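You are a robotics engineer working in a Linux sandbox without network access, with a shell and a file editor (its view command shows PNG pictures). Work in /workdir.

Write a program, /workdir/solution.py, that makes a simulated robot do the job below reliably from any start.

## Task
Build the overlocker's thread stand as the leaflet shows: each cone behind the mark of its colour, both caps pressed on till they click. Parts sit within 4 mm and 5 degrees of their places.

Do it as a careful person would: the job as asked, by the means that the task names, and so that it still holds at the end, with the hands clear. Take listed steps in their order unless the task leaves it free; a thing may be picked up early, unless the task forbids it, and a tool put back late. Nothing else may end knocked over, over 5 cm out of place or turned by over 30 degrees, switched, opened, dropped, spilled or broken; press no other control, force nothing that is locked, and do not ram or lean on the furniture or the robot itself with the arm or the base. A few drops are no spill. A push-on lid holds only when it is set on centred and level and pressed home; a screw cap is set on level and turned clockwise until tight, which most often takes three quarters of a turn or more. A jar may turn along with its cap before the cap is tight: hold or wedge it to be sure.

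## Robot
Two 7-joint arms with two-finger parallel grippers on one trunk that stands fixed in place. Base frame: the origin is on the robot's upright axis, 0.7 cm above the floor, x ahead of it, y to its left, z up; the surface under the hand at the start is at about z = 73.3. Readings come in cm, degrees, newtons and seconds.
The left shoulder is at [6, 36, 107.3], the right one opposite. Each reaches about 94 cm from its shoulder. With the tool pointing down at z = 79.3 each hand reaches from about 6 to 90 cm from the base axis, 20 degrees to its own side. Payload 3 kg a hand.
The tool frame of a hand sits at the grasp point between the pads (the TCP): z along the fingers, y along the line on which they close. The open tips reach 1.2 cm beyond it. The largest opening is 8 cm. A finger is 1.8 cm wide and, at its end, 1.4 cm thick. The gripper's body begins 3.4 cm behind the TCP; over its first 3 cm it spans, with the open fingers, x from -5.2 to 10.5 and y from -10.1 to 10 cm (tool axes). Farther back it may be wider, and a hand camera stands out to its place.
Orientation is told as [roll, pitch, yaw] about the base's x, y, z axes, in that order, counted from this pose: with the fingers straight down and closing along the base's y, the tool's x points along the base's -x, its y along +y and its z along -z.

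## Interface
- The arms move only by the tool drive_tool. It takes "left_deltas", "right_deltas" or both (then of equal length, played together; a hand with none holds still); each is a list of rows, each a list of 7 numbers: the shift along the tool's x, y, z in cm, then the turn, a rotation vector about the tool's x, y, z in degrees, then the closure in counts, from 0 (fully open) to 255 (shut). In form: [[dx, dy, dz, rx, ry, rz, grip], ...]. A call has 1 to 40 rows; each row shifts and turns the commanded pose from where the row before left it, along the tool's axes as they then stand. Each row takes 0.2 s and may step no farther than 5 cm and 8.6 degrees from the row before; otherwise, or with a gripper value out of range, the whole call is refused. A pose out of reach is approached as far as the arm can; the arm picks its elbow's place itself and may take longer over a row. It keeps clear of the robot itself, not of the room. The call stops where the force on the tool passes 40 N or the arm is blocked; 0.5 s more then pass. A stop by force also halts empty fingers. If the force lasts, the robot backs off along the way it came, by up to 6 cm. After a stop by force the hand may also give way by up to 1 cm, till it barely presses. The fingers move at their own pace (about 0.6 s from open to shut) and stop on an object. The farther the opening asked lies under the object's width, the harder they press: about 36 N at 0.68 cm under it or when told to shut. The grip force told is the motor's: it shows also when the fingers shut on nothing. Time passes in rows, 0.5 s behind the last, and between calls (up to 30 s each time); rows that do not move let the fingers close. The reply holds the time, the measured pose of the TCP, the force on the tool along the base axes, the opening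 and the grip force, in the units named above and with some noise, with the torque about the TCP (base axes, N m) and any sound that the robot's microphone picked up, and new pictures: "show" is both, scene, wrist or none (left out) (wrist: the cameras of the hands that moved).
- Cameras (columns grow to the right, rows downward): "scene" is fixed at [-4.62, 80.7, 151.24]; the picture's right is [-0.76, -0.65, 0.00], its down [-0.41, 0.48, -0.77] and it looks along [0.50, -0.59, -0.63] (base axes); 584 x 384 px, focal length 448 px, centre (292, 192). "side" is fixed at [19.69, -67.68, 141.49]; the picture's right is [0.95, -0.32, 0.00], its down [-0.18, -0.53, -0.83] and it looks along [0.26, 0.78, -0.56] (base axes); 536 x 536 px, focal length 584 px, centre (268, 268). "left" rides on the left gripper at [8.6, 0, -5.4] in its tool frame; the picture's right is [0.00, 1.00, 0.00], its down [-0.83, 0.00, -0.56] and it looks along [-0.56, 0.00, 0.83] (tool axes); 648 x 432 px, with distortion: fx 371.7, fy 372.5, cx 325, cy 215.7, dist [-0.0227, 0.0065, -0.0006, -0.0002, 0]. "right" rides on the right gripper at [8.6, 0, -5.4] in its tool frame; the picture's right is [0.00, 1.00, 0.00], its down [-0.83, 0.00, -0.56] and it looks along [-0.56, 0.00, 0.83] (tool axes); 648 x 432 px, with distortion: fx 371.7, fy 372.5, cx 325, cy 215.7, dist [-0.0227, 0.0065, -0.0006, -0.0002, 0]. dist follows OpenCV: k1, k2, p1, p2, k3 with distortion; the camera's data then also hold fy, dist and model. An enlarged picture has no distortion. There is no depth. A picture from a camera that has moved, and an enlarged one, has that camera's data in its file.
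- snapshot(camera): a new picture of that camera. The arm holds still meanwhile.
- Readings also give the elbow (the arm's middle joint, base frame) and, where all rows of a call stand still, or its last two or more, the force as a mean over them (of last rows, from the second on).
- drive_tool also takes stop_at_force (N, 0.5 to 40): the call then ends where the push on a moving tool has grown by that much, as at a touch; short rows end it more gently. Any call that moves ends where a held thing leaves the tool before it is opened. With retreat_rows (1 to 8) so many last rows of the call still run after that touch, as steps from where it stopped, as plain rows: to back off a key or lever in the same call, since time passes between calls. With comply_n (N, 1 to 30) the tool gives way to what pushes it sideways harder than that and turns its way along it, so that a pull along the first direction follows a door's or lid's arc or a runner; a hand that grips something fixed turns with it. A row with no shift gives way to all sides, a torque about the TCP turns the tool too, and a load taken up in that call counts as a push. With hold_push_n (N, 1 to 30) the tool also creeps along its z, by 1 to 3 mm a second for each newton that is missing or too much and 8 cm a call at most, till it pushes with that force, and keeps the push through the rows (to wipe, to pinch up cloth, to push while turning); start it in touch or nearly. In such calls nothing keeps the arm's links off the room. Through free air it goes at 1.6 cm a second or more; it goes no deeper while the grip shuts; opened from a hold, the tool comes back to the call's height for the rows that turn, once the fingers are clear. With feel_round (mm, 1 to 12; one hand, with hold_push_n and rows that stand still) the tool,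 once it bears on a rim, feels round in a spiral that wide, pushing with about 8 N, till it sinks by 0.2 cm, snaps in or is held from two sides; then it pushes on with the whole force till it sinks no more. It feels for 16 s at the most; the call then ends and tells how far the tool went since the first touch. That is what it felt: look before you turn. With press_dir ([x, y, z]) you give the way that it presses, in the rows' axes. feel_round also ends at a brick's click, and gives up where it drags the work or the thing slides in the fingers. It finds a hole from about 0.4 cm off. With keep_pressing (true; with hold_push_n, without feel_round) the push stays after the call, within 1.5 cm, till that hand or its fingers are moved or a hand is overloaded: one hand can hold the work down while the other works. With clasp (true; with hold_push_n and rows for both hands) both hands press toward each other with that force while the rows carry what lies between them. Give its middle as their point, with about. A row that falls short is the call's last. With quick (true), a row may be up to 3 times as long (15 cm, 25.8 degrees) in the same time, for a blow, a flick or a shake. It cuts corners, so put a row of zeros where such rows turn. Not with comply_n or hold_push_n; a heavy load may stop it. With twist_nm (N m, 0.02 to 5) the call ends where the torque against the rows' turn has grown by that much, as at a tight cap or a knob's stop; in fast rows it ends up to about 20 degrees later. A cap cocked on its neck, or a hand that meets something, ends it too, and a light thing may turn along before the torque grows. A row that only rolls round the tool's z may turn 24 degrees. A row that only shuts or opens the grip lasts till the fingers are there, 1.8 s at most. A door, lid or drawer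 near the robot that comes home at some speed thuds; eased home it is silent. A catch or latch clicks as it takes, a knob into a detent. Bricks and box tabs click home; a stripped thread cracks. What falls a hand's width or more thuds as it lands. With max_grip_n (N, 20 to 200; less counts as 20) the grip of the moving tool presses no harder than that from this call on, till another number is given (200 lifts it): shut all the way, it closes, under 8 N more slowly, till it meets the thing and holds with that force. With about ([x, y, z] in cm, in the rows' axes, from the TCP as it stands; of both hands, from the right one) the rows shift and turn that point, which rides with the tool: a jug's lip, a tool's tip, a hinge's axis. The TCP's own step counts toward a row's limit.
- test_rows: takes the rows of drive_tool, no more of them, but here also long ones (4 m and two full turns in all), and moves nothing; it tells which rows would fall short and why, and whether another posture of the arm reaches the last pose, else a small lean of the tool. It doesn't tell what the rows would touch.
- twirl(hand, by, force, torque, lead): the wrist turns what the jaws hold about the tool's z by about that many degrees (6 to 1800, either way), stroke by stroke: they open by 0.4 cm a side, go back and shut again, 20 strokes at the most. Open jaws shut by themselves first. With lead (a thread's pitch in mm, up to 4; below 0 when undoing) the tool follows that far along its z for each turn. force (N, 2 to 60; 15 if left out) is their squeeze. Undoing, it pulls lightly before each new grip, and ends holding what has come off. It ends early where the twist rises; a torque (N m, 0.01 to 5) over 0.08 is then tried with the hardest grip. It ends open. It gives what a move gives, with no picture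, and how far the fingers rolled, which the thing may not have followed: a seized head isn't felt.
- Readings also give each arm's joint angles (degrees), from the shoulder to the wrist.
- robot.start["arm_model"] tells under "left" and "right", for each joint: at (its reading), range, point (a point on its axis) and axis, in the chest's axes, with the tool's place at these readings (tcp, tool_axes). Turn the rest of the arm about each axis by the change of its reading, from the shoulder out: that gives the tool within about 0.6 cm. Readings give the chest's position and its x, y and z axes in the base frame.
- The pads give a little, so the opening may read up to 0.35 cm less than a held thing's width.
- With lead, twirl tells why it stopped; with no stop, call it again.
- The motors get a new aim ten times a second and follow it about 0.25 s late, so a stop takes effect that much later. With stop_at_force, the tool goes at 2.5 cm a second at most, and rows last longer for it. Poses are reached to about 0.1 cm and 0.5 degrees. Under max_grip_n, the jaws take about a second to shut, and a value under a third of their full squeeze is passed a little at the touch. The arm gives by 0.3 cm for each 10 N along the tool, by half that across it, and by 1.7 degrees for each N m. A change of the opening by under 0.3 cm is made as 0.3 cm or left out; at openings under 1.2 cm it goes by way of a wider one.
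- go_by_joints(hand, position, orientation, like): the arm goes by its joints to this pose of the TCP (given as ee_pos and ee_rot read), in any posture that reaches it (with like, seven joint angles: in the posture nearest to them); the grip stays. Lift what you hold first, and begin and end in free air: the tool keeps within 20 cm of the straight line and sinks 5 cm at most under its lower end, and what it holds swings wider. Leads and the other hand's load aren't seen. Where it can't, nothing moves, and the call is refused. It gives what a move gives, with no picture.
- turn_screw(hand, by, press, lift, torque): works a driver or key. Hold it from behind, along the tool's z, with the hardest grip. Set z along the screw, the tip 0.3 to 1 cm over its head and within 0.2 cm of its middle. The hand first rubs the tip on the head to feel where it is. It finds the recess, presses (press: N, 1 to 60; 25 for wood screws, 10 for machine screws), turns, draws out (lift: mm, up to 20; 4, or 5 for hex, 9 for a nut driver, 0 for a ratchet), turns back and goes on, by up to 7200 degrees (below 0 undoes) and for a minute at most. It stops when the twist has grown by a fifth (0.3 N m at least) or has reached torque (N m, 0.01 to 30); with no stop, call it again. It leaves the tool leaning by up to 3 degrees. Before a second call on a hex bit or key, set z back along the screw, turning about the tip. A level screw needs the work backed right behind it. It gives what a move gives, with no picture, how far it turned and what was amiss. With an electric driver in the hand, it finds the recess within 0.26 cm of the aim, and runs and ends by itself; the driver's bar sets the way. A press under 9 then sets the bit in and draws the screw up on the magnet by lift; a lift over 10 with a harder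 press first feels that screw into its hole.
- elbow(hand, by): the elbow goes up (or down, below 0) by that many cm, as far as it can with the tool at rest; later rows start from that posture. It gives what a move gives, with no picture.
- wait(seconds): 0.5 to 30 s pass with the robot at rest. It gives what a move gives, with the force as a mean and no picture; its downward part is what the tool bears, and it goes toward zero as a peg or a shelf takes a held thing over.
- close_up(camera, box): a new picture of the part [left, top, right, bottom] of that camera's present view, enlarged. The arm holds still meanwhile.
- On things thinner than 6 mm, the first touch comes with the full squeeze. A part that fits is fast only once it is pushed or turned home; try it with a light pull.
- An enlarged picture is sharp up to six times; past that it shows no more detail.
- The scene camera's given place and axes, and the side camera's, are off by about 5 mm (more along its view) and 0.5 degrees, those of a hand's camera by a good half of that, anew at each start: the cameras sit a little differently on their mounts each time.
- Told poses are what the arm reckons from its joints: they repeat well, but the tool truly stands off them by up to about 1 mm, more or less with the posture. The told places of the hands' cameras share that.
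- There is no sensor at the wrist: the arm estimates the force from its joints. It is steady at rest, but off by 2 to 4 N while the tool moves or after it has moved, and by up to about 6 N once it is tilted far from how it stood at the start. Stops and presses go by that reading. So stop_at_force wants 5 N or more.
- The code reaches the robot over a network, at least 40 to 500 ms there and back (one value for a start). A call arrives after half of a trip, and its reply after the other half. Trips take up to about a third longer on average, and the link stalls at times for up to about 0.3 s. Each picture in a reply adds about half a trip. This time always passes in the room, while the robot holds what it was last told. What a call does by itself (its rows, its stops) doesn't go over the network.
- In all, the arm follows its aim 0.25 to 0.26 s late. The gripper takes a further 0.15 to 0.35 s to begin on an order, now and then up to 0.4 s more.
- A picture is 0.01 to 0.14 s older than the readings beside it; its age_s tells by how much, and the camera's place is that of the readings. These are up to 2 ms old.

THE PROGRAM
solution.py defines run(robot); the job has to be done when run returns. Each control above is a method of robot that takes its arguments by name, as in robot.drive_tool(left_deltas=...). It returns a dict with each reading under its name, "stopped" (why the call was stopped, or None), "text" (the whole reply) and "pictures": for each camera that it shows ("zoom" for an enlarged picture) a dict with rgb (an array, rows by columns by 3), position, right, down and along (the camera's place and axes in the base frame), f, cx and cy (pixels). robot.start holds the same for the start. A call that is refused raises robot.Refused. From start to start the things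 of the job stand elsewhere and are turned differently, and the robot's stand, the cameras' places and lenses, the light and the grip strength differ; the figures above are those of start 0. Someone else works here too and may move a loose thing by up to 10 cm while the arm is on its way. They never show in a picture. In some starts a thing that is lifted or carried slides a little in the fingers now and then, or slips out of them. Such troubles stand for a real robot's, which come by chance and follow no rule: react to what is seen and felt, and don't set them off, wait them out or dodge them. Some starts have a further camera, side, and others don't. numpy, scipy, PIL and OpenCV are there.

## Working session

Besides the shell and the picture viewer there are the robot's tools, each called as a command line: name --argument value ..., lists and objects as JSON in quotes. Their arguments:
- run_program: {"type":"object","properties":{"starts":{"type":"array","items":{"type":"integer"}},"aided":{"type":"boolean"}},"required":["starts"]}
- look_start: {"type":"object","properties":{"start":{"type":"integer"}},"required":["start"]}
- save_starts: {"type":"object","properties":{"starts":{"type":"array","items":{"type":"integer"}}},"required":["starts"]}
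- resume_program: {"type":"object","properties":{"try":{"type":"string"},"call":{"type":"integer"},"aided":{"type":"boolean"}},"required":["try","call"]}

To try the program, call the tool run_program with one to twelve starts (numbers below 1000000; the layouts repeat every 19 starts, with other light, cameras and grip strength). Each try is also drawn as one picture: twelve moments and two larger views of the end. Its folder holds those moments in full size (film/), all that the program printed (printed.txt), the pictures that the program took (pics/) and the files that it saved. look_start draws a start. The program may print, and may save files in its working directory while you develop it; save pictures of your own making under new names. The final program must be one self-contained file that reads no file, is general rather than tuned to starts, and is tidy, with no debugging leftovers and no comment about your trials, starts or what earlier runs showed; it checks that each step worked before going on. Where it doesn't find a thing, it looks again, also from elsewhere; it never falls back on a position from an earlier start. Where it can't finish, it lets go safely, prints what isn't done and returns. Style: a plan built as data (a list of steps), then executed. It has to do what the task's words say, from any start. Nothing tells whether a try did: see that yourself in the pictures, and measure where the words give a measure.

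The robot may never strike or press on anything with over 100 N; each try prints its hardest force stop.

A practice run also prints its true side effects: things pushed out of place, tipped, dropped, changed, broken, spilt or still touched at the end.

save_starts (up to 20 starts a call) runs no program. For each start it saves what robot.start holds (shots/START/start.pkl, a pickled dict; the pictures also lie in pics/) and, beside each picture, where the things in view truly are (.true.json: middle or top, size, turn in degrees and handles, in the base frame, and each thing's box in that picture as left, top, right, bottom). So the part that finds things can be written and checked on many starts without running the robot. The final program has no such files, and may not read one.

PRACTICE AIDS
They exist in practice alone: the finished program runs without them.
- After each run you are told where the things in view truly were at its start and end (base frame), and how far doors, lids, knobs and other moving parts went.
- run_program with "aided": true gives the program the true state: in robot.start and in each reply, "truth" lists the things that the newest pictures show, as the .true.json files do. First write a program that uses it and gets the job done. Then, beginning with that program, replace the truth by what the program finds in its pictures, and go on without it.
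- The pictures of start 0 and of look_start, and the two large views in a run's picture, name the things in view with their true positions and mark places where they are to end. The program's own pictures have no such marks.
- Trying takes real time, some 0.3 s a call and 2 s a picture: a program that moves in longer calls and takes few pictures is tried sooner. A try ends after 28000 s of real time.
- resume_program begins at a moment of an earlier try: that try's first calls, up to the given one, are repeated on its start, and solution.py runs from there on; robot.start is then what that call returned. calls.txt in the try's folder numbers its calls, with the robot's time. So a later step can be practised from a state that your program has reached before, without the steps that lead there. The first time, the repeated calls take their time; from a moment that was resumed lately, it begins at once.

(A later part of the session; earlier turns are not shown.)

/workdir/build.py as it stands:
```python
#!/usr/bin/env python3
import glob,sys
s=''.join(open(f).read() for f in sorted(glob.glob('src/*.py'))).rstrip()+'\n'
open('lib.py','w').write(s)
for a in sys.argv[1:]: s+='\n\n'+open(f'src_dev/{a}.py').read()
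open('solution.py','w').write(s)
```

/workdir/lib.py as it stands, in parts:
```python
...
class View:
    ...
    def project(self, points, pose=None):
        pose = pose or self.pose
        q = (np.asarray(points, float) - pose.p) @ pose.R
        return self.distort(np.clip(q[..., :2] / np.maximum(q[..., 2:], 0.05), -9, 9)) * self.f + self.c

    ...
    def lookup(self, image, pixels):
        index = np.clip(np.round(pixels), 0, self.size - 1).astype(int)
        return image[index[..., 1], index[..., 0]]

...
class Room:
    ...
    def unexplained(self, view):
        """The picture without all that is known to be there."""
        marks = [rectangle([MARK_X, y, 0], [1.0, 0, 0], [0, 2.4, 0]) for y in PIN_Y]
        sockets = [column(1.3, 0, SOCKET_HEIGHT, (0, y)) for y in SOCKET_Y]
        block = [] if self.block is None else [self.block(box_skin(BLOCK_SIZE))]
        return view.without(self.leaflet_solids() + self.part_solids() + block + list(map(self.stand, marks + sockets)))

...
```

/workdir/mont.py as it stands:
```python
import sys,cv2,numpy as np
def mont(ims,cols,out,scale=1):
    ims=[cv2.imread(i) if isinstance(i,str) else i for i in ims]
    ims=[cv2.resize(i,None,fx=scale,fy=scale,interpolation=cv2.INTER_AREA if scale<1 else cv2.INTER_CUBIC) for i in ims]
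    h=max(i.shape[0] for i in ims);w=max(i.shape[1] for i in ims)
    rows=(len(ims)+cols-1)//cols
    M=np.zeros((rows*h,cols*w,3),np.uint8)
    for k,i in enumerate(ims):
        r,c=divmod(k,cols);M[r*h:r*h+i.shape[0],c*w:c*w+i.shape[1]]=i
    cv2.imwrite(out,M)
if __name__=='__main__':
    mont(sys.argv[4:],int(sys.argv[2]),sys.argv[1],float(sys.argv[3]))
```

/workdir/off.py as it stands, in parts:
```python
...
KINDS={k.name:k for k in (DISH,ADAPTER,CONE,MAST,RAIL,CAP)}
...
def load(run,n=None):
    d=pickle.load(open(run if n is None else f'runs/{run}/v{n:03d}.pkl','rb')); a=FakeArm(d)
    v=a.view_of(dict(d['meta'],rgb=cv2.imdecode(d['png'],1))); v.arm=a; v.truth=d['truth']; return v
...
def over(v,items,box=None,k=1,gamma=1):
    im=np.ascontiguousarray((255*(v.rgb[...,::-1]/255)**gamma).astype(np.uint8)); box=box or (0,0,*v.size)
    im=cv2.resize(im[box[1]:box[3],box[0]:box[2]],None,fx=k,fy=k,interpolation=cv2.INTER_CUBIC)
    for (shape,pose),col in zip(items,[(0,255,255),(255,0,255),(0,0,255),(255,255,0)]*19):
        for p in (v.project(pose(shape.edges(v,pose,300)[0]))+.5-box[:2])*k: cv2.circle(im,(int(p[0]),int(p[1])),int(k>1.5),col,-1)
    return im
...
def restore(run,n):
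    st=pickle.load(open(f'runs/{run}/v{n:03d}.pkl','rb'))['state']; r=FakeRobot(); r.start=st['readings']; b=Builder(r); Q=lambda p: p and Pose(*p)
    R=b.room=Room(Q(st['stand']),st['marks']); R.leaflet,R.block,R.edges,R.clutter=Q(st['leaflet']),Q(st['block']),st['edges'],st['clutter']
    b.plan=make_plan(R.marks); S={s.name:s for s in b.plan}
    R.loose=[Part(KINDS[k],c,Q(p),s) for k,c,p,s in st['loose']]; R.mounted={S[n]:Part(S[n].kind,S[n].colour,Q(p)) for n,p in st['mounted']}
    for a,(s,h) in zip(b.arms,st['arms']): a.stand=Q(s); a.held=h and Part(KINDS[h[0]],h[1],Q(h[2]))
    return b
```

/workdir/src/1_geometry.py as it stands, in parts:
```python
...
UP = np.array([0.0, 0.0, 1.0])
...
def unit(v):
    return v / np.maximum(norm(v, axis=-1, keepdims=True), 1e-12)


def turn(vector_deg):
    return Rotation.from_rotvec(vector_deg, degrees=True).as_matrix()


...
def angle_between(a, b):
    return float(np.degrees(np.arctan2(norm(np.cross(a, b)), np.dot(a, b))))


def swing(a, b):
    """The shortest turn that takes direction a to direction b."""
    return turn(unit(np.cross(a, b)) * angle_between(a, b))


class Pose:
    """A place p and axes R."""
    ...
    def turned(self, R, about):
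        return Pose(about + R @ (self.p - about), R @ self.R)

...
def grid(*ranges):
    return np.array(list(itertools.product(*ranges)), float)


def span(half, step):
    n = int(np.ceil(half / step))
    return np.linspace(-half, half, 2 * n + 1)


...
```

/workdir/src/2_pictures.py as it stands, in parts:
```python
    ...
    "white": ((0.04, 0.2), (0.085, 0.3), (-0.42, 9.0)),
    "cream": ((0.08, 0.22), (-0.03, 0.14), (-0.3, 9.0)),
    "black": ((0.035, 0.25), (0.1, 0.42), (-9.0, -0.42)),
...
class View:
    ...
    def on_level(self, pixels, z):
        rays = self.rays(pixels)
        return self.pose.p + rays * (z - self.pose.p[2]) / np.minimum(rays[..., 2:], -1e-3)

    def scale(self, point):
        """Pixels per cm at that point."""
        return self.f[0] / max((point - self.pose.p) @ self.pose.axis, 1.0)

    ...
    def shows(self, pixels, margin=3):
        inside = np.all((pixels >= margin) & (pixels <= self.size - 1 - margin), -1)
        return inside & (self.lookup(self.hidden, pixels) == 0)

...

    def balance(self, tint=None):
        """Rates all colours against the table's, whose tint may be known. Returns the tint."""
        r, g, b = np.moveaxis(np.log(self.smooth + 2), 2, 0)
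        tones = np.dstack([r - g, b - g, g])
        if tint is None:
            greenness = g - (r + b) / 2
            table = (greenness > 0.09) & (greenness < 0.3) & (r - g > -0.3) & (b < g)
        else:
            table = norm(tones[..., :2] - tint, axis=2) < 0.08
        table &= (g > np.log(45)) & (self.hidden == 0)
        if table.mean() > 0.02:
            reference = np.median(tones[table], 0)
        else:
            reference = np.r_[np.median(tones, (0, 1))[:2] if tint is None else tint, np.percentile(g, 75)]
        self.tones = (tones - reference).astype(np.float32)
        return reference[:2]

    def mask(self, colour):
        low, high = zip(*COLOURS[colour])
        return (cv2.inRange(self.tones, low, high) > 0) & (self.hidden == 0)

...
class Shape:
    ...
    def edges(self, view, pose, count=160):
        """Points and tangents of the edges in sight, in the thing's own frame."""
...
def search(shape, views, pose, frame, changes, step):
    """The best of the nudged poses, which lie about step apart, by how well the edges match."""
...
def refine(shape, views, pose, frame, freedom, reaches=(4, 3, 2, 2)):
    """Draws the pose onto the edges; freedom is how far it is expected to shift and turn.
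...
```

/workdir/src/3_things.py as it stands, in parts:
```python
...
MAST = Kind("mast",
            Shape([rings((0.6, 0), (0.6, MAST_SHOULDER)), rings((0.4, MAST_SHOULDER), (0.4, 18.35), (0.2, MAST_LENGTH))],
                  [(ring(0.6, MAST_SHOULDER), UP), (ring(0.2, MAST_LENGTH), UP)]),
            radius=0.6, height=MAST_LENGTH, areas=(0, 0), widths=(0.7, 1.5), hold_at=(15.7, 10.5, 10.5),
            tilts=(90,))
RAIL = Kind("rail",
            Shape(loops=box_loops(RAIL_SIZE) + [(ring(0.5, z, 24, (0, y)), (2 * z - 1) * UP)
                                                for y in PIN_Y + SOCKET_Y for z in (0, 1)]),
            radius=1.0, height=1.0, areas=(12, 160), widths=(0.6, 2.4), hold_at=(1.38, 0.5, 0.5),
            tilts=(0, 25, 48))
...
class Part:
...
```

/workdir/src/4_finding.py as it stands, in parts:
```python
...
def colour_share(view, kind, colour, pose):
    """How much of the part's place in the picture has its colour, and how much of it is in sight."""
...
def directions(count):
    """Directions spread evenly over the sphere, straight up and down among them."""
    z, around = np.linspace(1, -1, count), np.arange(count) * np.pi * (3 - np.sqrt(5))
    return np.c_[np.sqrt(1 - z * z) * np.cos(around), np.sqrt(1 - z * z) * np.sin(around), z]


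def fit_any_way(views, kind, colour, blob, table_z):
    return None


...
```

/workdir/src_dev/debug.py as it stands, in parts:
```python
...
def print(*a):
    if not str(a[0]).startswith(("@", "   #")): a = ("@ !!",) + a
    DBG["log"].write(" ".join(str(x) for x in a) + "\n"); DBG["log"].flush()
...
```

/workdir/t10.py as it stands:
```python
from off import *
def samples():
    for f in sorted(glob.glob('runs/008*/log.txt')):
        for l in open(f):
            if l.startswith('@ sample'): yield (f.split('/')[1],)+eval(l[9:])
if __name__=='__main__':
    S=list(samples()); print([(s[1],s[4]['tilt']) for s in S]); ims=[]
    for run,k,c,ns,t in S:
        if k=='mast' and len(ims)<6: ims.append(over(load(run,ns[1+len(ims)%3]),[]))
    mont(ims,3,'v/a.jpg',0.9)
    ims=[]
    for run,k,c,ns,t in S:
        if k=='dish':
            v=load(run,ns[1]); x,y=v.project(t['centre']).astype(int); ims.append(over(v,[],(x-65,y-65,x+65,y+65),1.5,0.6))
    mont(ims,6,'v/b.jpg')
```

```bash
cd /workdir && grep '^@' runs/008_start19/log.txt | cut -c1-260 | head -36; nproc; free -g
```

```text
@ stand [52.23 20.24 76.09] 9.83430665066188 ['yellow', 'green', 'red', 'blue'] edges [-26. -60.  37.  60.] clutter 76 L-R [0.01 0.   0.02] leaflet [12.8  0.5 -1.4]
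@   mast steel 1.0 tilt 0.0 err [ 0.03 -0.09  0.  ] truetilt 0
@   mast steel 1.0 tilt 0.0 err [ 0.04 -0.09  0.  ] truetilt 0
@   dish black 0.95 tilt 0.0 err [-0.04  0.02 -0.01] truetilt 0
@   dish black 0.94 tilt 0.0 err [-0.   -0.08 -0.01] truetilt 0
@   dish black 0.73 tilt 0.0 err [-0.09 -0.01 -0.01] truetilt 0
@   dish black 0.71 tilt 0.0 err [-0.02  0.01 -0.01] truetilt 0
@   adapter white 0.93 tilt 0.0 err [ 0.04 -0.1  -0.01] truetilt 0
@   adapter white 0.92 tilt 0.0 err [ 0.09 -0.09 -0.01] truetilt 0
@   adapter white 0.9 tilt 0.0 err [-0.06 -0.14 -0.01] truetilt 0
@   adapter white 0.88 tilt 0.0 err [ 0.05  0.   -0.01] truetilt 0
@   cone yellow 0.81 tilt 0.0 err [ 0.06 -0.02 -0.06] truetilt 0
@   cone green 0.9 tilt 0.0 err [ 0.03 -0.02 -0.06] truetilt 0
@   cone red 0.85 tilt 0.0 err [ 0.03  0.05 -0.06] truetilt 0
@   cone blue 0.88 tilt 0.0 err [ 0.08 -0.06 -0.06] truetilt 0
@   rail cream 0.85 tilt 0.0 err [-0.03 -0.04 -0.03] truetilt 0
@   cap orange 1.0 tilt 0.0 err [-4.29 -5.46 -0.01] truetilt 0
@   cap orange 1.0 tilt 0.0 err [ 0.03 -0.05 -0.01] truetilt 0
@ take left dish [41.86 23.62 75.29] tilt 0 open 6.9 lean,yaw [ 0. 12.  0.] 0 cost 0.5
@ resting dish v39 sup 0.92 True tilt 0.0 err [-0.03  0.01 -0.01] truetilt 0 moved [ 0.01 -0.01  0.  ]
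@ sample ('dish', 'black', [49, 52, 55, 57], {'name': 'cone dish', 'centre': [36.4, 26.4, 75.3], 'size': [5.4, 5.4, 1.2], 'yaw': 3.0, 'tilt': 0, 'foot_top_z': [74.7, 75.9]})
@ take left dish [37.58 -4.79 75.29] tilt 0 open 6.9 lean,yaw [-0. 12.  0.] -50 cost 3.2
@ resting dish v59 sup 0.93 True tilt 0.0 err [-0.03  0.02 -0.01] truetilt 0 moved [-0.01  0.01  0.  ]
@ sample ('dish', 'black', [69, 72, 75, 77], {'name': 'cone dish', 'centre': [35.7, 25.4, 75.3], 'size': [5.4, 5.4, 1.2], 'yaw': 9.0, 'tilt': 0, 'foot_top_z': [74.7, 75.9]})
@ take left adapter [32.69 18.71 76.29] tilt 0 open 4.7 lean,yaw [ 0. 12.  0.] -30 cost 1.0
@ resting adapter v79 sup 0.48 True tilt 0.0 err [ 0.04 -0.04 -0.01] truetilt 0 moved [-0.04  0.05  0.  ]
@ sample ('adapter', 'white', [88, 91, 94, 96], {'name': 'cone adapter', 'centre': [35.3, 25.8, 76.6], 'size': [3.3, 3.3, 3.2], 'yaw': 108.0, 'tilt': 96, 'foot_top_z': [74.5, 78.7]})
@ take left adapter [33.04 10.3  76.29] tilt 0 open 4.7 lean,yaw [-0. 12.  0.] -40 cost 1.9
@ resting adapter v98 sup 0.01 False tilt 0.0 err [ 0.56  6.63 -0.01] truetilt 0 moved [ 0.01 -0.07  0.  ]
@ CRASH                                                                                                                                                                                                                                        ~~~^^^^^^^^^
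@ take right adapter [ 51.64 -13.64  76.29] tilt 0 open 4.7 lean,yaw [-0. 12.  0.] 30 cost 4.4
@ resting adapter v101 sup 0.56 True tilt 0.0 err [-0.09 -0.05 -0.01] truetilt 0 moved [-0.03  0.09  0.  ]
@ sample ('adapter', 'white', [110, 112, 114, 116], {'name': 'cone adapter', 'centre': [40.5, 10.1, 76.3], 'size': [3.3, 3.3, 3.2], 'yaw': 63.0, 'tilt': 0, 'foot_top_z': [74.7, 77.9]})
@ take left cap [39.13 37.25 75.69] tilt 0 open 3.5 lean,yaw [ 0. 12.  0.] 10 cost -1.1
@ resting cap v119 sup 0.97 True tilt 0.0 err [ 0.    0.01 -0.01] truetilt 0 moved [-0.03  0.06  0.  ]
@ sample ('cap', 'orange', [128, 130, 132, 134], {'name': 'mast cap', 'centre': [39.5, 17.3, 75.7], 'size': [2.0, 2.0, 2.0], 'yaw': 100.0, 'tilt': 90, 'foot_top_z': [74.4, 77.1]})
2
               total        used        free      shared  buff/cache   available
Mem:               3           0           3           0           0           3
Swap:              0           0           0
```

```bash
cd /workdir && grep -n -A14 '@ resting dish v39' runs/008_start24/log.txt | cut -c1-220; cat > t11.py <<'E'
from off import *
ims=[]
for n in (39,49,57,67,77,88):
    v=load('008_start24',n); print(n,len(v.truth),[(t['name'][5:9],t['centre']) for t in v.truth if 'dish' in t['name'] or 'adapter' in t['name']])
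    ims.append(over(v,[]))
mont(ims,3,'v/a.jpg',0.8)
E
python3 t11.py; sed -n 45,52p runs/008_start24/calls.txt | cut -c1-200
```

```text
41:@ resting dish v39 sup 0.95 True tilt 0.0 err [ 0.1   0.11 -0.  ] truetilt 0 moved [0.04 0.1  0.  ]
42-   #40 102.3 l4  [74.59, 9.55, 78.57] [-0.1, 12.0, 9.8] F [-0.2, -1.3, -0.2] w 6.9 0.0 q [18, 63, 3, 60, 4, 68, 28]  
43-   #41 104.0 l5 {'stop_at_force': 9.0} [74.64, 9.57, 76.5] [-0.1, 12.0, 9.8] F [0.3, -0.4, -0.4] w 6.9 0.0 q [18, 65, 3, 59, 4, 66, 28]  
44-   #42 105.6 l2  [74.64, 9.58, 76.48] [-0.1, 12.0, 9.8] F [0.3, -0.4, -0.3] w 5.24 40.6 q [18, 65, 3, 59, 4, 66, 28]  
45-   #43 107.5 l6  [74.63, 9.56, 79.91] [-0.1, 12.0, 9.8] F [-0.6, -0.4, -0.9] w 5.24 39.7 q [18, 61, 3, 61, 4, 68, 28]  
46-   #44 113.3 l24  [61.06, 28.05, 91.79] [-3.7, 57.0, 7.9] F [-0.4, -2.6, 0.8] w 5.24 39.9 q [0, 50, 5, 69, 12, 116, 14]  
47-   #45 114.9 l4  [60.9, 28.14, 94.22] [-8.2, 75.9, 3.3] F [-0.7, -3.5, 1.2] w 5.24 39.1 q [-2, 78, 11, 23, 18, 152, 27]  {'left hand out of reach, approached as far as the arm can': 'row 4 (row 4: the arm is stretched
48-   #46 116.5 l2  [60.92, 28.15, 94.25] [-8.2, 75.8, 3.3] F [-0.9, -3.6, 1.3] w 7.99 0.1 q [-2, 78, 11, 23, 18, 152, 27]  {'heard': 'thud, thud'}
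49-   #47 118.3 l4  [60.97, 28.14, 100.23] [-4.2, 57.0, 7.4] F [-0.8, -2.2, 2.1] w 7.99 0.0 q [-3, 45, 8, 66, 12, 124, 17]  {'heard': 'thud, thud, thud'}
50-   #48 121.3 l11  [66.81, 27.58, 102.25] [0.1, 29.8, -4.6] F [-1.1, -1.9, -0.1] w 7.99 0.0 q [2, 35, 8, 73, -2, 102, 5]  
51-   #50 125.7 l16  [59.25, 26.64, 109.92] [-0.3, 5.0, 55.5] F [-0.1, -0.5, 0.4] w 7.99 0.1 q [5, -1, 4, 116, 5, 68, 62]  
52-   #52 130.3 l17  [66.79, 27.33, 108.56] [0.1, 34.9, -4.4] F [-0.8, -1.0, 0.0] w 7.99 0.1 q [3, 41, 8, 54, -2, 120, 6]  
53-   #54 134.9 l17  [59.54, 29.26, 109.92] [0.3, 4.9, -64.6] F [-0.2, 0.3, -0.3] w 7.99 0.0 q [-5, -1, 14, 115, -4, 68, -55]  
54-@ sample ('dish', 'black', [49, 51, 53, 55], {'name': 'cone dish', 'centre': [60.1, 27.9, 93.9], 'size': [5.4, 5.4, 1.2], 'yaw': 110.0, 'tilt': 64, 'foot_top_z': [90.6, 97.2]})
55-@ take left dish [ 48.29 -19.04  75.6 ] tilt 0 open 6.9 lean,yaw [-0. 12.  0.] -50 cost 4.9
39 16 [('dish', [60.7, -28.1, 75.6]), ('adap', [48.2, 5.0, 76.6]), ('dish', [48.3, -19.0, 75.6]), ('adap', [55.2, 14.1, 76.6]), ('dish', [74.5, 9.5, 75.6]), ('adap', [44.6, 26.5, 76.6]), ('dish', [72.9, -4.9, 75.6]), ('adap', [56.2, -6.9, 76.6])]
49 16 [('dish', [60.7, -28.1, 75.6]), ('adap', [48.2, 5.0, 76.6]), ('dish', [48.3, -19.0, 75.6]), ('adap', [55.2, 14.1, 76.6]), ('dish', [60.1, 27.9, 93.9]), ('adap', [44.6, 26.5, 76.6]), ('dish', [72.9, -4.9, 75.6]), ('adap', [56.2, -6.9, 76.6])]
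57 16 [('dish', [60.7, -28.1, 75.6]), ('adap', [48.2, 5.0, 76.6]), ('dish', [48.3, -19.0, 75.6]), ('adap', [55.2, 14.1, 76.6]), ('dish', [60.1, 27.9, 93.9]), ('adap', [44.6, 26.5, 76.6]), ('dish', [72.9, -4.9, 75.6]), ('adap', [56.2, -6.9, 76.6])]
67 16 [('dish', [60.7, -28.1, 75.6]), ('adap', [48.2, 5.0, 76.6]), ('dish', [48.3, -19.0, 75.6]), ('adap', [55.2, 14.1, 76.6]), ('dish', [60.1, 27.9, 93.9]), ('adap', [44.6, 26.5, 76.6]), ('dish', [72.9, -4.9, 75.6]), ('adap', [56.2, -6.9, 76.6])]
77 16 [('dish', [60.7, -28.1, 75.6]), ('adap', [48.2, 5.0, 76.6]), ('dish', [48.3, -19.0, 75.6]), ('adap', [55.2, 14.1, 76.6]), ('dish', [60.1, 27.9, 93.9]), ('adap', [44.6, 26.5, 76.6]), ('dish', [72.9, -4.9, 75.6]), ('adap', [56.2, -6.9, 76.6])]
88 16 [('dish', [60.7, -28.1, 75.6]), ('adap', [48.2, 5.0, 76.6]), ('dish', [48.3, -19.0, 75.6]), ('adap', [55.2, 14.1, 76.6]), ('dish', [60.1, 27.9, 93.9]), ('adap', [44.6, 26.5, 76.6]), ('dish', [72.9, -4.9, 75.6]), ('adap', [56.2, -6.9, 76.6])]
45 114.9 s drive_tool
46 116.5 s drive_tool
47 118.3 s drive_tool
48 121.3 s drive_tool
49 121.5 s snapshot
50 125.7 s drive_tool
51 125.9 s snapshot
52 130.3 s drive_tool
```

View /workdir/v/a.jpg

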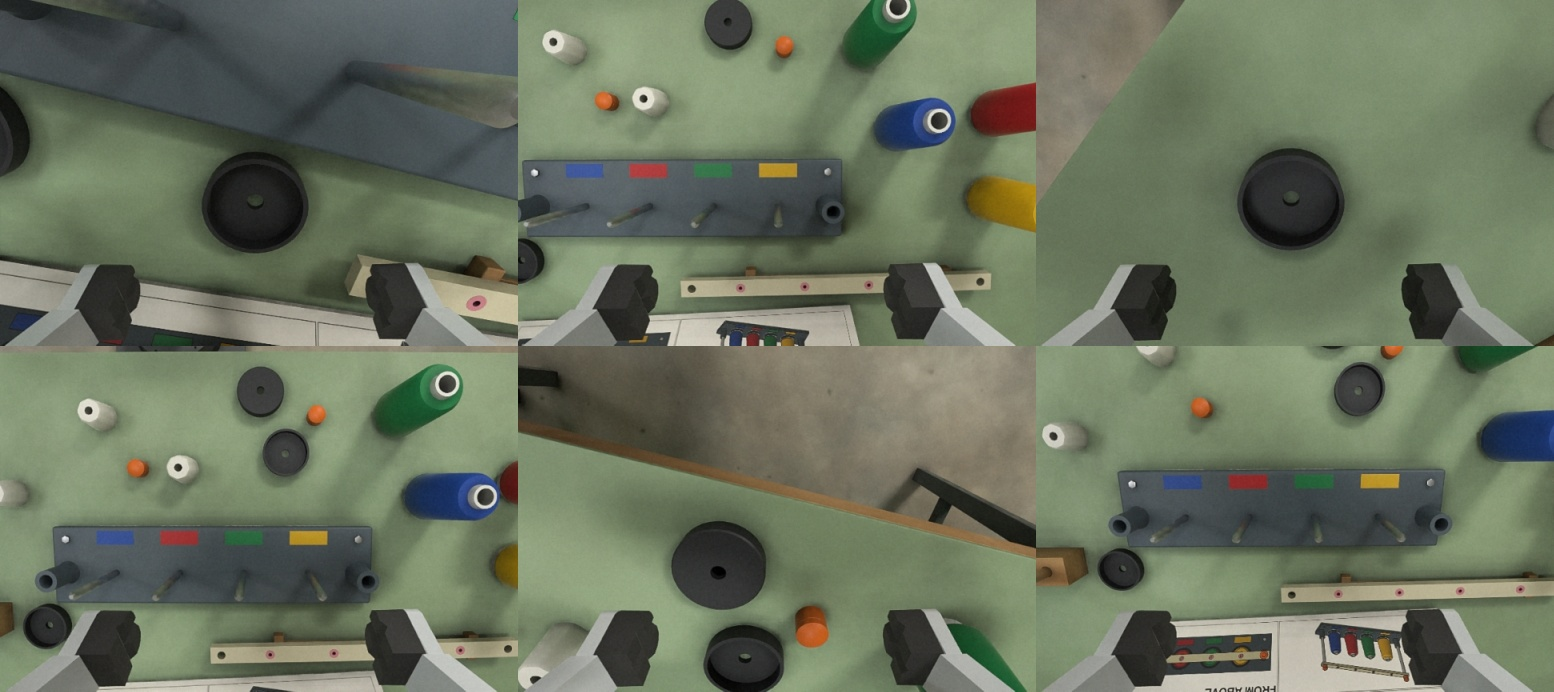

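```bash
cd /workdir
sed -i "s#glob.glob('runs/008\*/log.txt')#glob.glob('runs/008_start19/log.txt')+glob.glob('runs/008_start27/log.txt')#" t10.py
cat > t11.py <<'E'
from t10 import *
S=list(samples())
for s in S: print(s[0][-2:],s[1],s[3],s[4]['centre'],s[4]['tilt'],s[4]['yaw'])
ims=[]
for run,k,c,ns,t in S:
    if k=='mast':
        for n in ns:
            v=load(run,n); p=v.project(t['centre']); print(run,n,v.lookup(v.tones,p)); ims.append(over(v,[]))
for n in (150,169):
    ims.append(over(load('008_start24',n),[]))
mont(ims,4,'v/a.jpg',0.72)
E
python3 t11.py
```

```text
19 dish [49, 52, 55, 57] [36.4, 26.4, 75.3] 0 3.0
19 dish [69, 72, 75, 77] [35.7, 25.4, 75.3] 0 9.0
19 adapter [88, 91, 94, 96] [35.3, 25.8, 76.6] 96 108.0
19 adapter [110, 112, 114, 116] [40.5, 10.1, 76.3] 0 63.0
19 cap [128, 130, 132, 134] [39.5, 17.3, 75.7] 90 100.0
19 mast [159, 161, 163, 165] [40.7, 15.5, 75.3] 90 -146.0
19 mast [177, 179, 181, 183] [53.5, 5.3, 76.7] 90 -69.0
19 dish [197, 199, 201, 203] [45.9, 11.8, 76.1] 163 159.0
19 dish [215, 218, 221, 223] [37.9, 28.3, 76.0] 16 178.0
19 cone [235, 237, 239, 241] [43.8, 12.8, 77.8] 84 -70.0
19 cone [255, 257, 259, 261] [39.2, 18.9, 77.1] 94 67.0
19 cone [274, 276, 278, 280] [44.9, 17.3, 95.6] 23 -102.0
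27 dish [51, 53, 55, 57] [46.3, 3.3, 74.1] 0 -135.0
27 dish [69, 71, 73, 75] [42.0, 5.0, 75.1] 156 42.0
27 adapter [86] [32.6, -53.9, 1.0] 96 3.0
27 adapter [98, 100, 102, 104] [43.5, 9.1, 75.0] 96 -129.0
27 adapter [116] [19.0, -11.7, 6.0] 95 -15.0
27 cap [129, 131, 133, 135] [42.1, 2.8, 74.5] 0 9.0
27 mast [150, 152, 154, 156] [41.7, -1.5, 74.1] 90 -16.0
27 mast [167, 169, 171, 173] [45.4, -3.0, 74.1] 90 141.0
27 rail [185, 187, 190, 192] [46.1, -9.8, 74.7] 175 -104.0
27 dish [205, 207, 209, 211] [44.2, 1.8, 74.7] 166 51.0
27 dish [224, 226, 228, 230] [39.4, 5.5, 74.1] 0 -123.0
27 cone [243, 245, 247, 249] [48.1, -6.4, 77.6] 98 -104.0
27 cone [260, 262, 264, 266] [47.5, -5.8, 77.7] 99 -103.0
27 cone [277, 279, 282, 284] [56.7, -11.4, 77.3] 95 -99.0
008_start19 159 [0.12 0.21 0.34]
008_start19 161 [0.13 0.21 0.08]
008_start19 163 [ 0.11  0.2  -0.02]
008_start19 165 [0.11 0.2  0.36]
008_start19 177 [0.11 0.22 0.19]
008_start19 179 [0.12 0.23 0.39]
008_start19 181 [0.11 0.22 0.19]
008_start19 183 [ 0.11  0.21 -0.04]
008_start27 150 [0.13 0.22 0.37]
008_start27 152 [0.13 0.22 0.19]
008_start27 154 [0.12 0.23 0.2 ]
008_start27 156 [ 0.11  0.21 -0.07]
008_start27 167 [0.13 0.22 0.46]
008_start27 169 [0.14 0.22 0.53]
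008_start27 171 [0.12 0.22 0.27]
008_start27 173 [0.12 0.21 0.01]
```

View /workdir/v/a.jpg

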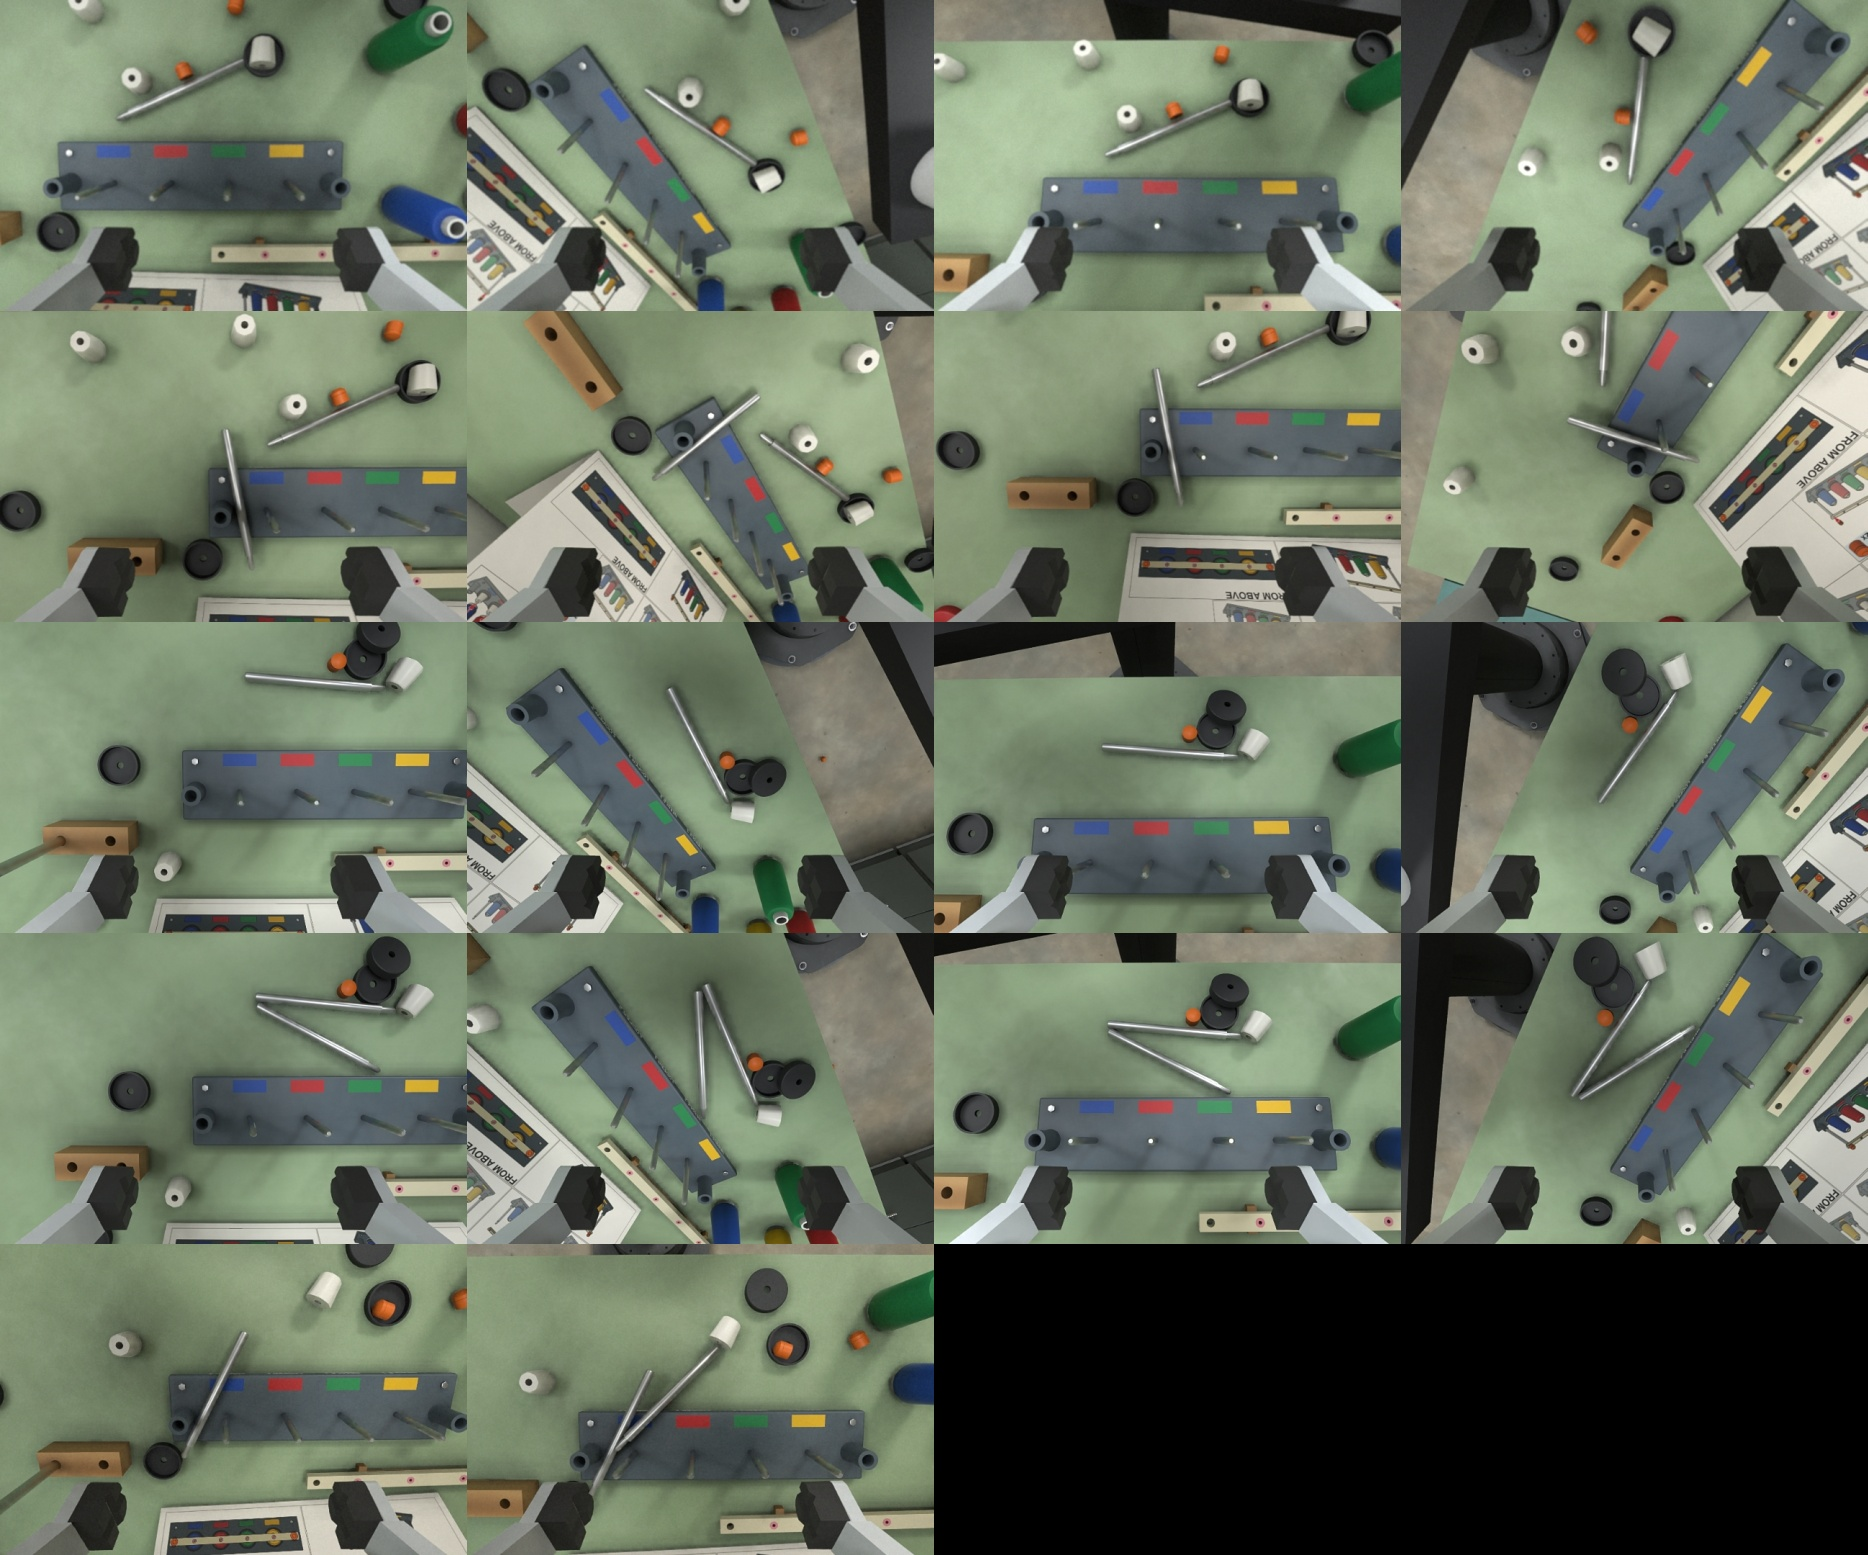

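```bash
cd /workdir && python3 - <<'E'
import re
def sub(f,a,b):
    s=open(f).read(); assert s.count(a)==1,(f,a,s.count(a)); open(f,'w').write(s.replace(a,b))
sub('src/2_pictures.py','''    "cream":''','''    "steel": ((0.04, 0.2), (0.085, 0.3), (-0.9, 9.0)),
    "cream":''')
sub('src/3_things.py','areas=(0, 0)','areas=(6, 30)')
sub('src/4_finding.py','''def fit_any_way(views, kind, colour, blob, table_z):
    return None
''','''def carve(views, colour, blob, table_z):
    """Points of space that lie in the first picture's blob and have its colour in the other pictures."""
    heights = table_z + np.arange(0.2, 16, 0.2)
    points = views[0].on_level(blob[::len(blob) // 400 + 1], heights[:, None, None]).reshape(-1, 3)
    votes = np.zeros(len(points))
    for view in views[1:]:
        pixels = view.project(points)
        vote = 3 * view.mask(colour) - 1 - 4 * (view.mask("table") | view.mask("slate"))
        votes += view.lookup(vote, pixels) * view.shows(pixels)
    return points[votes >= max(np.sort(votes)[-len(points) // 100] - 1, 2)]


def rough_poses(kind, cloud):
    """Poses in which a part may fill the cloud, the cloud's frame, and shifts to try in that frame."""
    axes = np.linalg.svd(cloud - cloud.mean(0), full_matrices=False)[2].T
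    frame, along = Pose(cloud.mean(0), axes * np.linalg.det(axes)), axes[:, 0]
    if kind is RAIL:
        turns = [turn(along * roll) @ swing([0, 1, 0], along) for roll in range(0, 180, 15)]
    else:
        turns = [swing(UP, axis) for axis in np.r_[[along, -along], directions(0 if kind is MAST else 150)]]
    unseen = abs(np.ptp(kind.shape.points, axis=0).max() - np.ptp(cloud @ along))
    poses = [Pose(frame.p, R) * Pose(-UP * kind.height / 2) for R in turns]
    return poses, frame, grid(span(1.2 + unseen / 2, 0.4), span(1.2, 0.4), span(1.2, 0.4), [0], [0], [0])


def evidence(views, part):
    """How much the pictures speak for the part: the length of its edges that show, less that of the others."""
    total, shape = 0.0, part.kind.shape
    for view in views:
        length = len(shape.edges(view, part.pose, 5000)[0]) / view.scale(part.centre)
        total += length * (search(shape, [view], part.pose, part.pose, np.zeros((1, 6)), 0)[1] - 0.12)
    return total


def fit_any_way(views, kind, colour, blob, table_z):
    """The part that shows as a blob in the first of the pictures, however it lies, or None."""
    cloud, shape, middle = carve(views, colour, blob, table_z), kind.shape, UP * kind.height / 2
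    if len(cloud) < 30:
        return None
    poses, frame, shifts = rough_poses(kind, cloud)
    rough = sorted((search(shape, views, pose, frame, shifts, 0.4) for pose in poses), key=lambda fit: -fit[1])
    tilts = np.linspace(-60, 60, 5) / max(np.ptp(shape.points, axis=0).max(), 5)
    changes = grid(*[span(0.2, 0.2)] * 3, tilts, *((0,), tilts) if kind is RAIL else (tilts, (0,)))
    parts = []
    for (pose, _), flip in itertools.product(rough[:6], (0, 180)):
        pose = pose.turned(turn(pose.R[:, 1] * flip), pose(middle))
        for step in (0.3, 0.15):
            pose, _ = search(shape, views, pose, Pose(pose(middle), pose.R), changes, step)
        parts.append(Part(kind, colour, *refine(shape, views, pose, Pose(pose(middle), pose.R), (0.5, 0.5, 0.5, 8, 8, 2))))
    part = max(parts, key=lambda part: evidence(views, part))
    return part
''')
sub('src/1_geometry.py','''    return turn(unit(np.cross(a, b)) * angle_between(a, b))''','''    return turn(unit(np.cross(a, np.add(b, [1e-9, 2e-9, 3e-9]))) * angle_between(a, b))''')
E
cat > ed.py <<'E'
def sub(f,a,b):
    s=open(f).read(); assert s.count(a)==1,(f,a,s.count(a)); open(f,'w').write(s.replace(a,b))
E
./build.py
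cat > t12.py <<'E'
from t10 import *
import time,sys
ims=[]
for run,k,c,ns,t in samples():
    if len(ns)<4 or t['centre'][2]>90 or (len(sys.argv)>1 and k not in sys.argv[1:]): continue
    kind=KINDS[k]; b=restore(run,ns[0]); room=b.room; views=[load(run,n) for n in ns]; v=views[0]
    blobs=room.unexplained(v).blobs(c,room.table_z+2,kind.areas[0],2*kind.areas[1])
    if not blobs: print(run,k,ns,'no blob'); continue
    blob=min(blobs,key=lambda bl:norm(bl-v.project(t['centre']),axis=1).min())
    t0=time.time(); p=fit_any_way(views,kind,c,blob,room.table_z)
    if p is None: print(run,k,ns,None); continue
    print(run[-2:],k,ns[0],f'sup {p.score:.2f} ev {evidence(views,p):.1f} tilt {p.tilt:.1f} true {t["tilt"]} err',p.centre-t['centre'],f'{time.time()-t0:.1f}s', kind is not RAIL and np.array([colour_share(v,kind,c,p.pose)[0] for v in views]))
    v=views[1]; h=int(np.clip(0.75*v.scale(p.centre)*max(kind.height,2*kind.radius,40*(kind is RAIL)),50,200)); x,y=np.clip(v.project(t['centre']).astype(int),h,v.size-h)
    ims.append(cv2.resize(over(v,[(kind.shape,p.pose)],(x-h,y-h,x+h,y+h),140/h,0.7),(280,280)))
mont(ims,6,'v/a.jpg')
E
python3 t12.py
```

```text
19 dish 49 sup 0.85 ev 48.7 tilt 0.4 true 0 err [-0.02 -0.   -0.04] 5.7s [1.   0.98 1.   0.91]
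19 dish 69 sup 0.74 ev 46.8 tilt 11.3 true 0 err [-0.07 -0.01 -0.13] 5.7s [1.   0.98 1.   0.94]
19 adapter 88 sup 0.82 ev 17.8 tilt 94.6 true 96 err [-0.01 -0.02  0.04] 5.8s [0.93 1.   0.92 0.96]
19 adapter 110 sup 0.79 ev 16.2 tilt 0.2 true 0 err [-0.03 -0.05  0.07] 5.4s [0.96 0.92 0.92 0.78]
19 cap 128 sup 0.77 ev 9.7 tilt 87.3 true 90 err [-0.08 -0.03 -0.06] 4.1s [0.95 1.   1.   1.  ]
19 mast 159 sup 0.49 ev 19.8 tilt 86.5 true 90 err [ 0.4   0.2  -0.66] 0.5s [0.33 0.69 0.27 0.52]
19 mast 177 sup 0.36 ev 23.3 tilt 86.5 true 90 err [ 0.06 -0.04 -0.62] 0.5s [0.84 0.72 0.83 0.69]
19 dish 197 sup 0.73 ev 25.2 tilt 161.3 true 163 err [ 0.    0.01 -0.12] 6.7s [1. 1. 1. 1.]
19 dish 215 sup 0.80 ev 45.8 tilt 16.4 true 16 err [-0.    0.   -0.04] 7.5s [1.   0.92 1.   0.88]
19 cone 235 sup 0.81 ev 24.0 tilt 83.3 true 84 err [-0.05 -0.01 -0.1 ] 5.8s [1.   1.   0.99 1.  ]
19 cone 255 sup 0.65 ev 18.2 tilt 91.9 true 94 err [ 0.04 -0.06 -0.18] 5.0s [1.   0.96 1.   0.89]
27 dish 51 sup 0.92 ev 45.9 tilt 0.4 true 0 err [ 0.09  0.02 -0.02] 5.6s [1.   0.98 1.   1.  ]
27 dish 69 sup 0.77 ev 41.6 tilt 0.1 true 156 err [ 4.5  -1.76 -1.03] 7.3s [1. 1. 1. 1.]
27 adapter 98 sup 0.81 ev 14.5 tilt 94.9 true 96 err [-0.09 -0.04 -0.05] 5.4s [0.94 0.95 1.   0.94]
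27 cap 129 sup 0.81 ev 10.3 tilt 88.7 true 0 err [ 8.16  1.32 -0.07] 4.1s [1.   0.96 1.   1.  ]
27 mast 150 sup 0.61 ev 23.3 tilt 90.2 true 90 err [ 0.44 -0.42  0.24] 0.5s [0.58 0.53 0.53 0.53]
27 mast 167 sup 0.67 ev 21.4 tilt 90.0 true 90 err [-0.34  0.17  0.27] 0.5s [0.58 0.61 0.62 0.59]
27 rail 185 sup 0.70 ev 152.3 tilt 4.5 true 175 err [-0.03 -0.01 -0.07] 1.7s False
27 dish 205 sup 0.88 ev 37.0 tilt 162.3 true 166 err [-7.3   5.7   0.02] 11.4s [1.   1.   0.97 1.  ]
27 dish 224 sup 0.91 ev 34.0 tilt 162.2 true 0 err [-2.51  1.97  0.65] 11.1s [1. 1. 1. 1.]
27 cone 243 sup 0.84 ev 23.2 tilt 97.5 true 98 err [-0.05  0.03 -0.06] 5.1s [1.   0.95 1.   0.92]
27 cone 260 sup 0.72 ev 22.8 tilt 93.3 true 99 err [ 9.13 -5.63 -0.53] 8.8s [0.9  0.82 0.91 0.75]
008_start27 cone [277, 279, 282, 284] no blob
```

View /workdir/v/a.jpg

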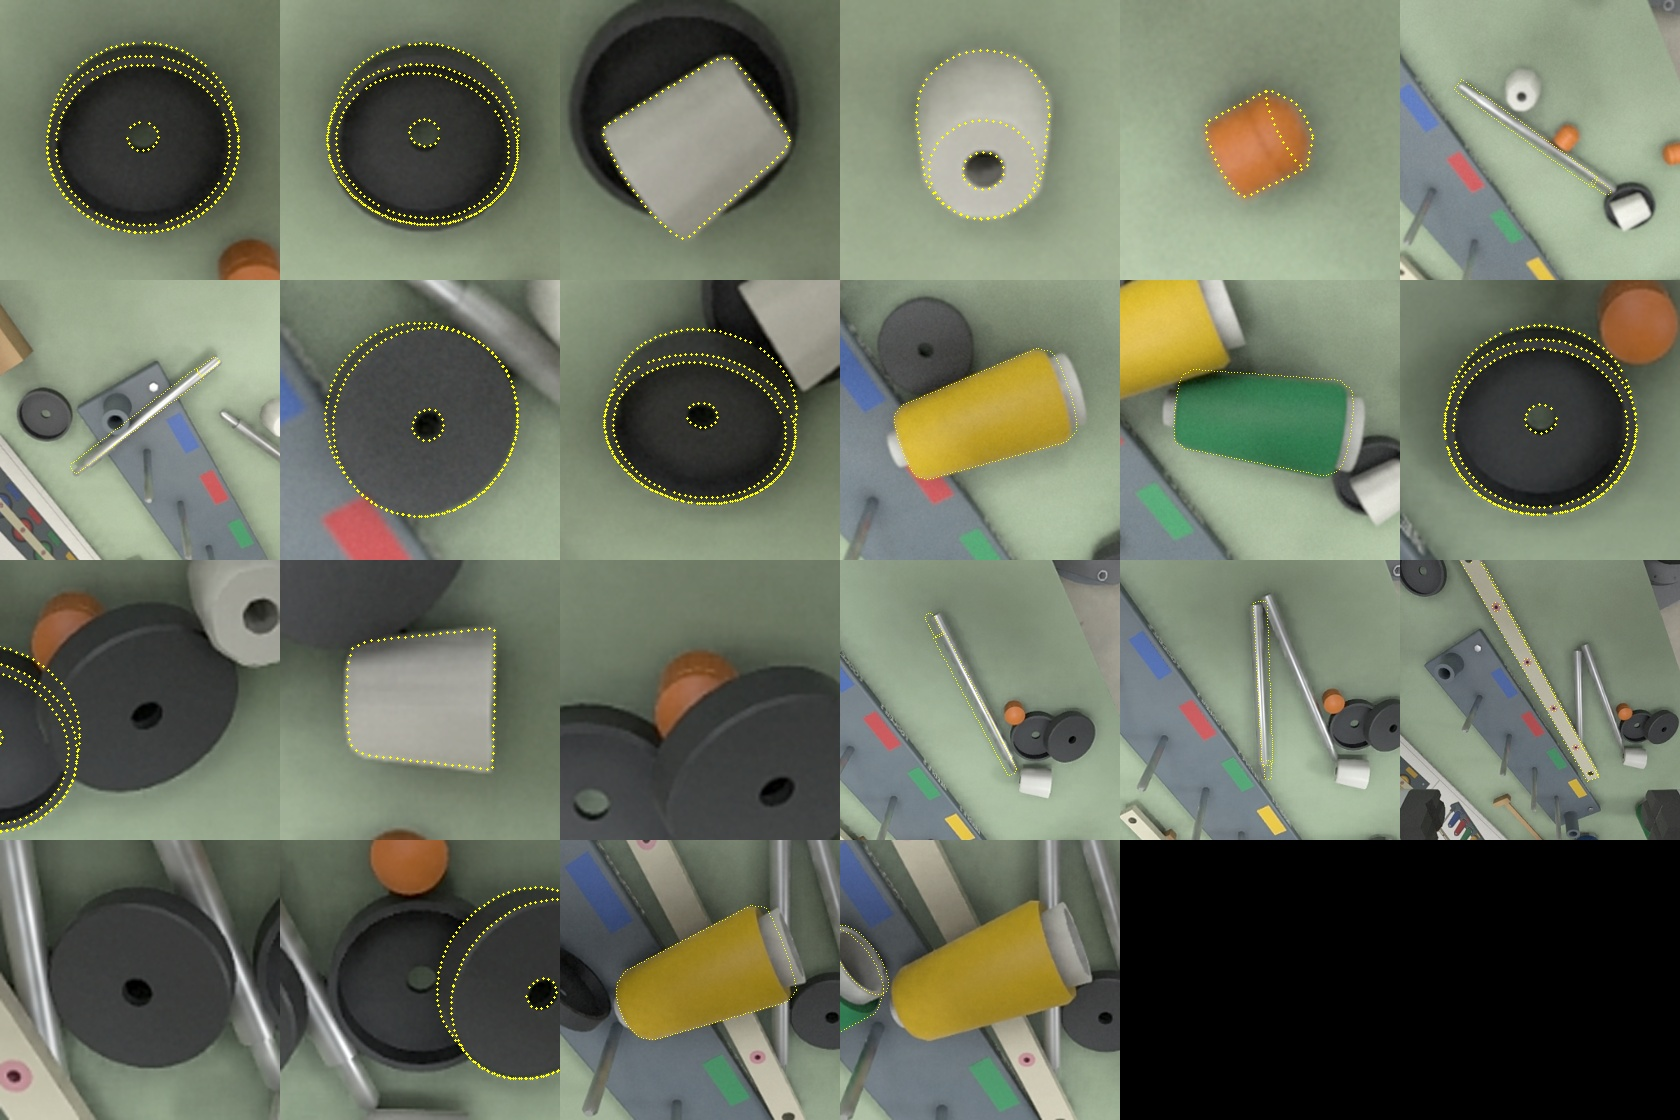

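```bash
cd /workdir && python3 - <<'E'
from ed import sub
sub('src/2_pictures.py','''    def balance(self, tint=None):''','''    def hues(self):
        """The same picture without light and shade."""
        view = copy.copy(self)
        view.smooth, view.fields = 128 * np.exp(np.clip(self.tones, -0.3, 0.3) * np.float32([2, 2, 0])), {}
        return view

    def balance(self, tint=None):''')
sub('src/4_finding.py','''    poses, frame, shifts = rough_poses(kind, cloud)
''','''    views = [view.hues() for view in views] if kind is MAST else views
    poses, frame, shifts = rough_poses(kind, cloud)
''')
E
./build.py; sed -i 's/140\/h,0.7),(280,280)/SZ\/2\/h,0.7),(SZ,SZ)/; s/^ims=\[\]/ims=[]; SZ=560 if len(sys.argv)>1 else 280/; s/mont(ims,6/mont(ims,1680\/\/SZ/' t12.py; python3 t12.py mast
```

```text
19 mast 159 sup 0.45 ev 14.4 tilt 88.2 true 90 err [-0.17  0.11 -0.42] 0.6s [0.92 0.81 0.78 0.97]
19 mast 177 sup 0.49 ev 20.8 tilt 88.7 true 90 err [ 0.02 -0.08  0.09] 0.6s [0.84 0.84 0.86 0.86]
27 mast 150 sup 0.44 ev 11.6 tilt 88.7 true 90 err [ 0.08  0.07 -0.53] 0.6s [0.83 0.89 0.81 0.89]
27 mast 167 sup 0.41 ev 13.8 tilt 87.6 true 90 err [-1.08 -1.35 -0.48] 0.6s [0.69 0.75 0.75 0.89]
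```

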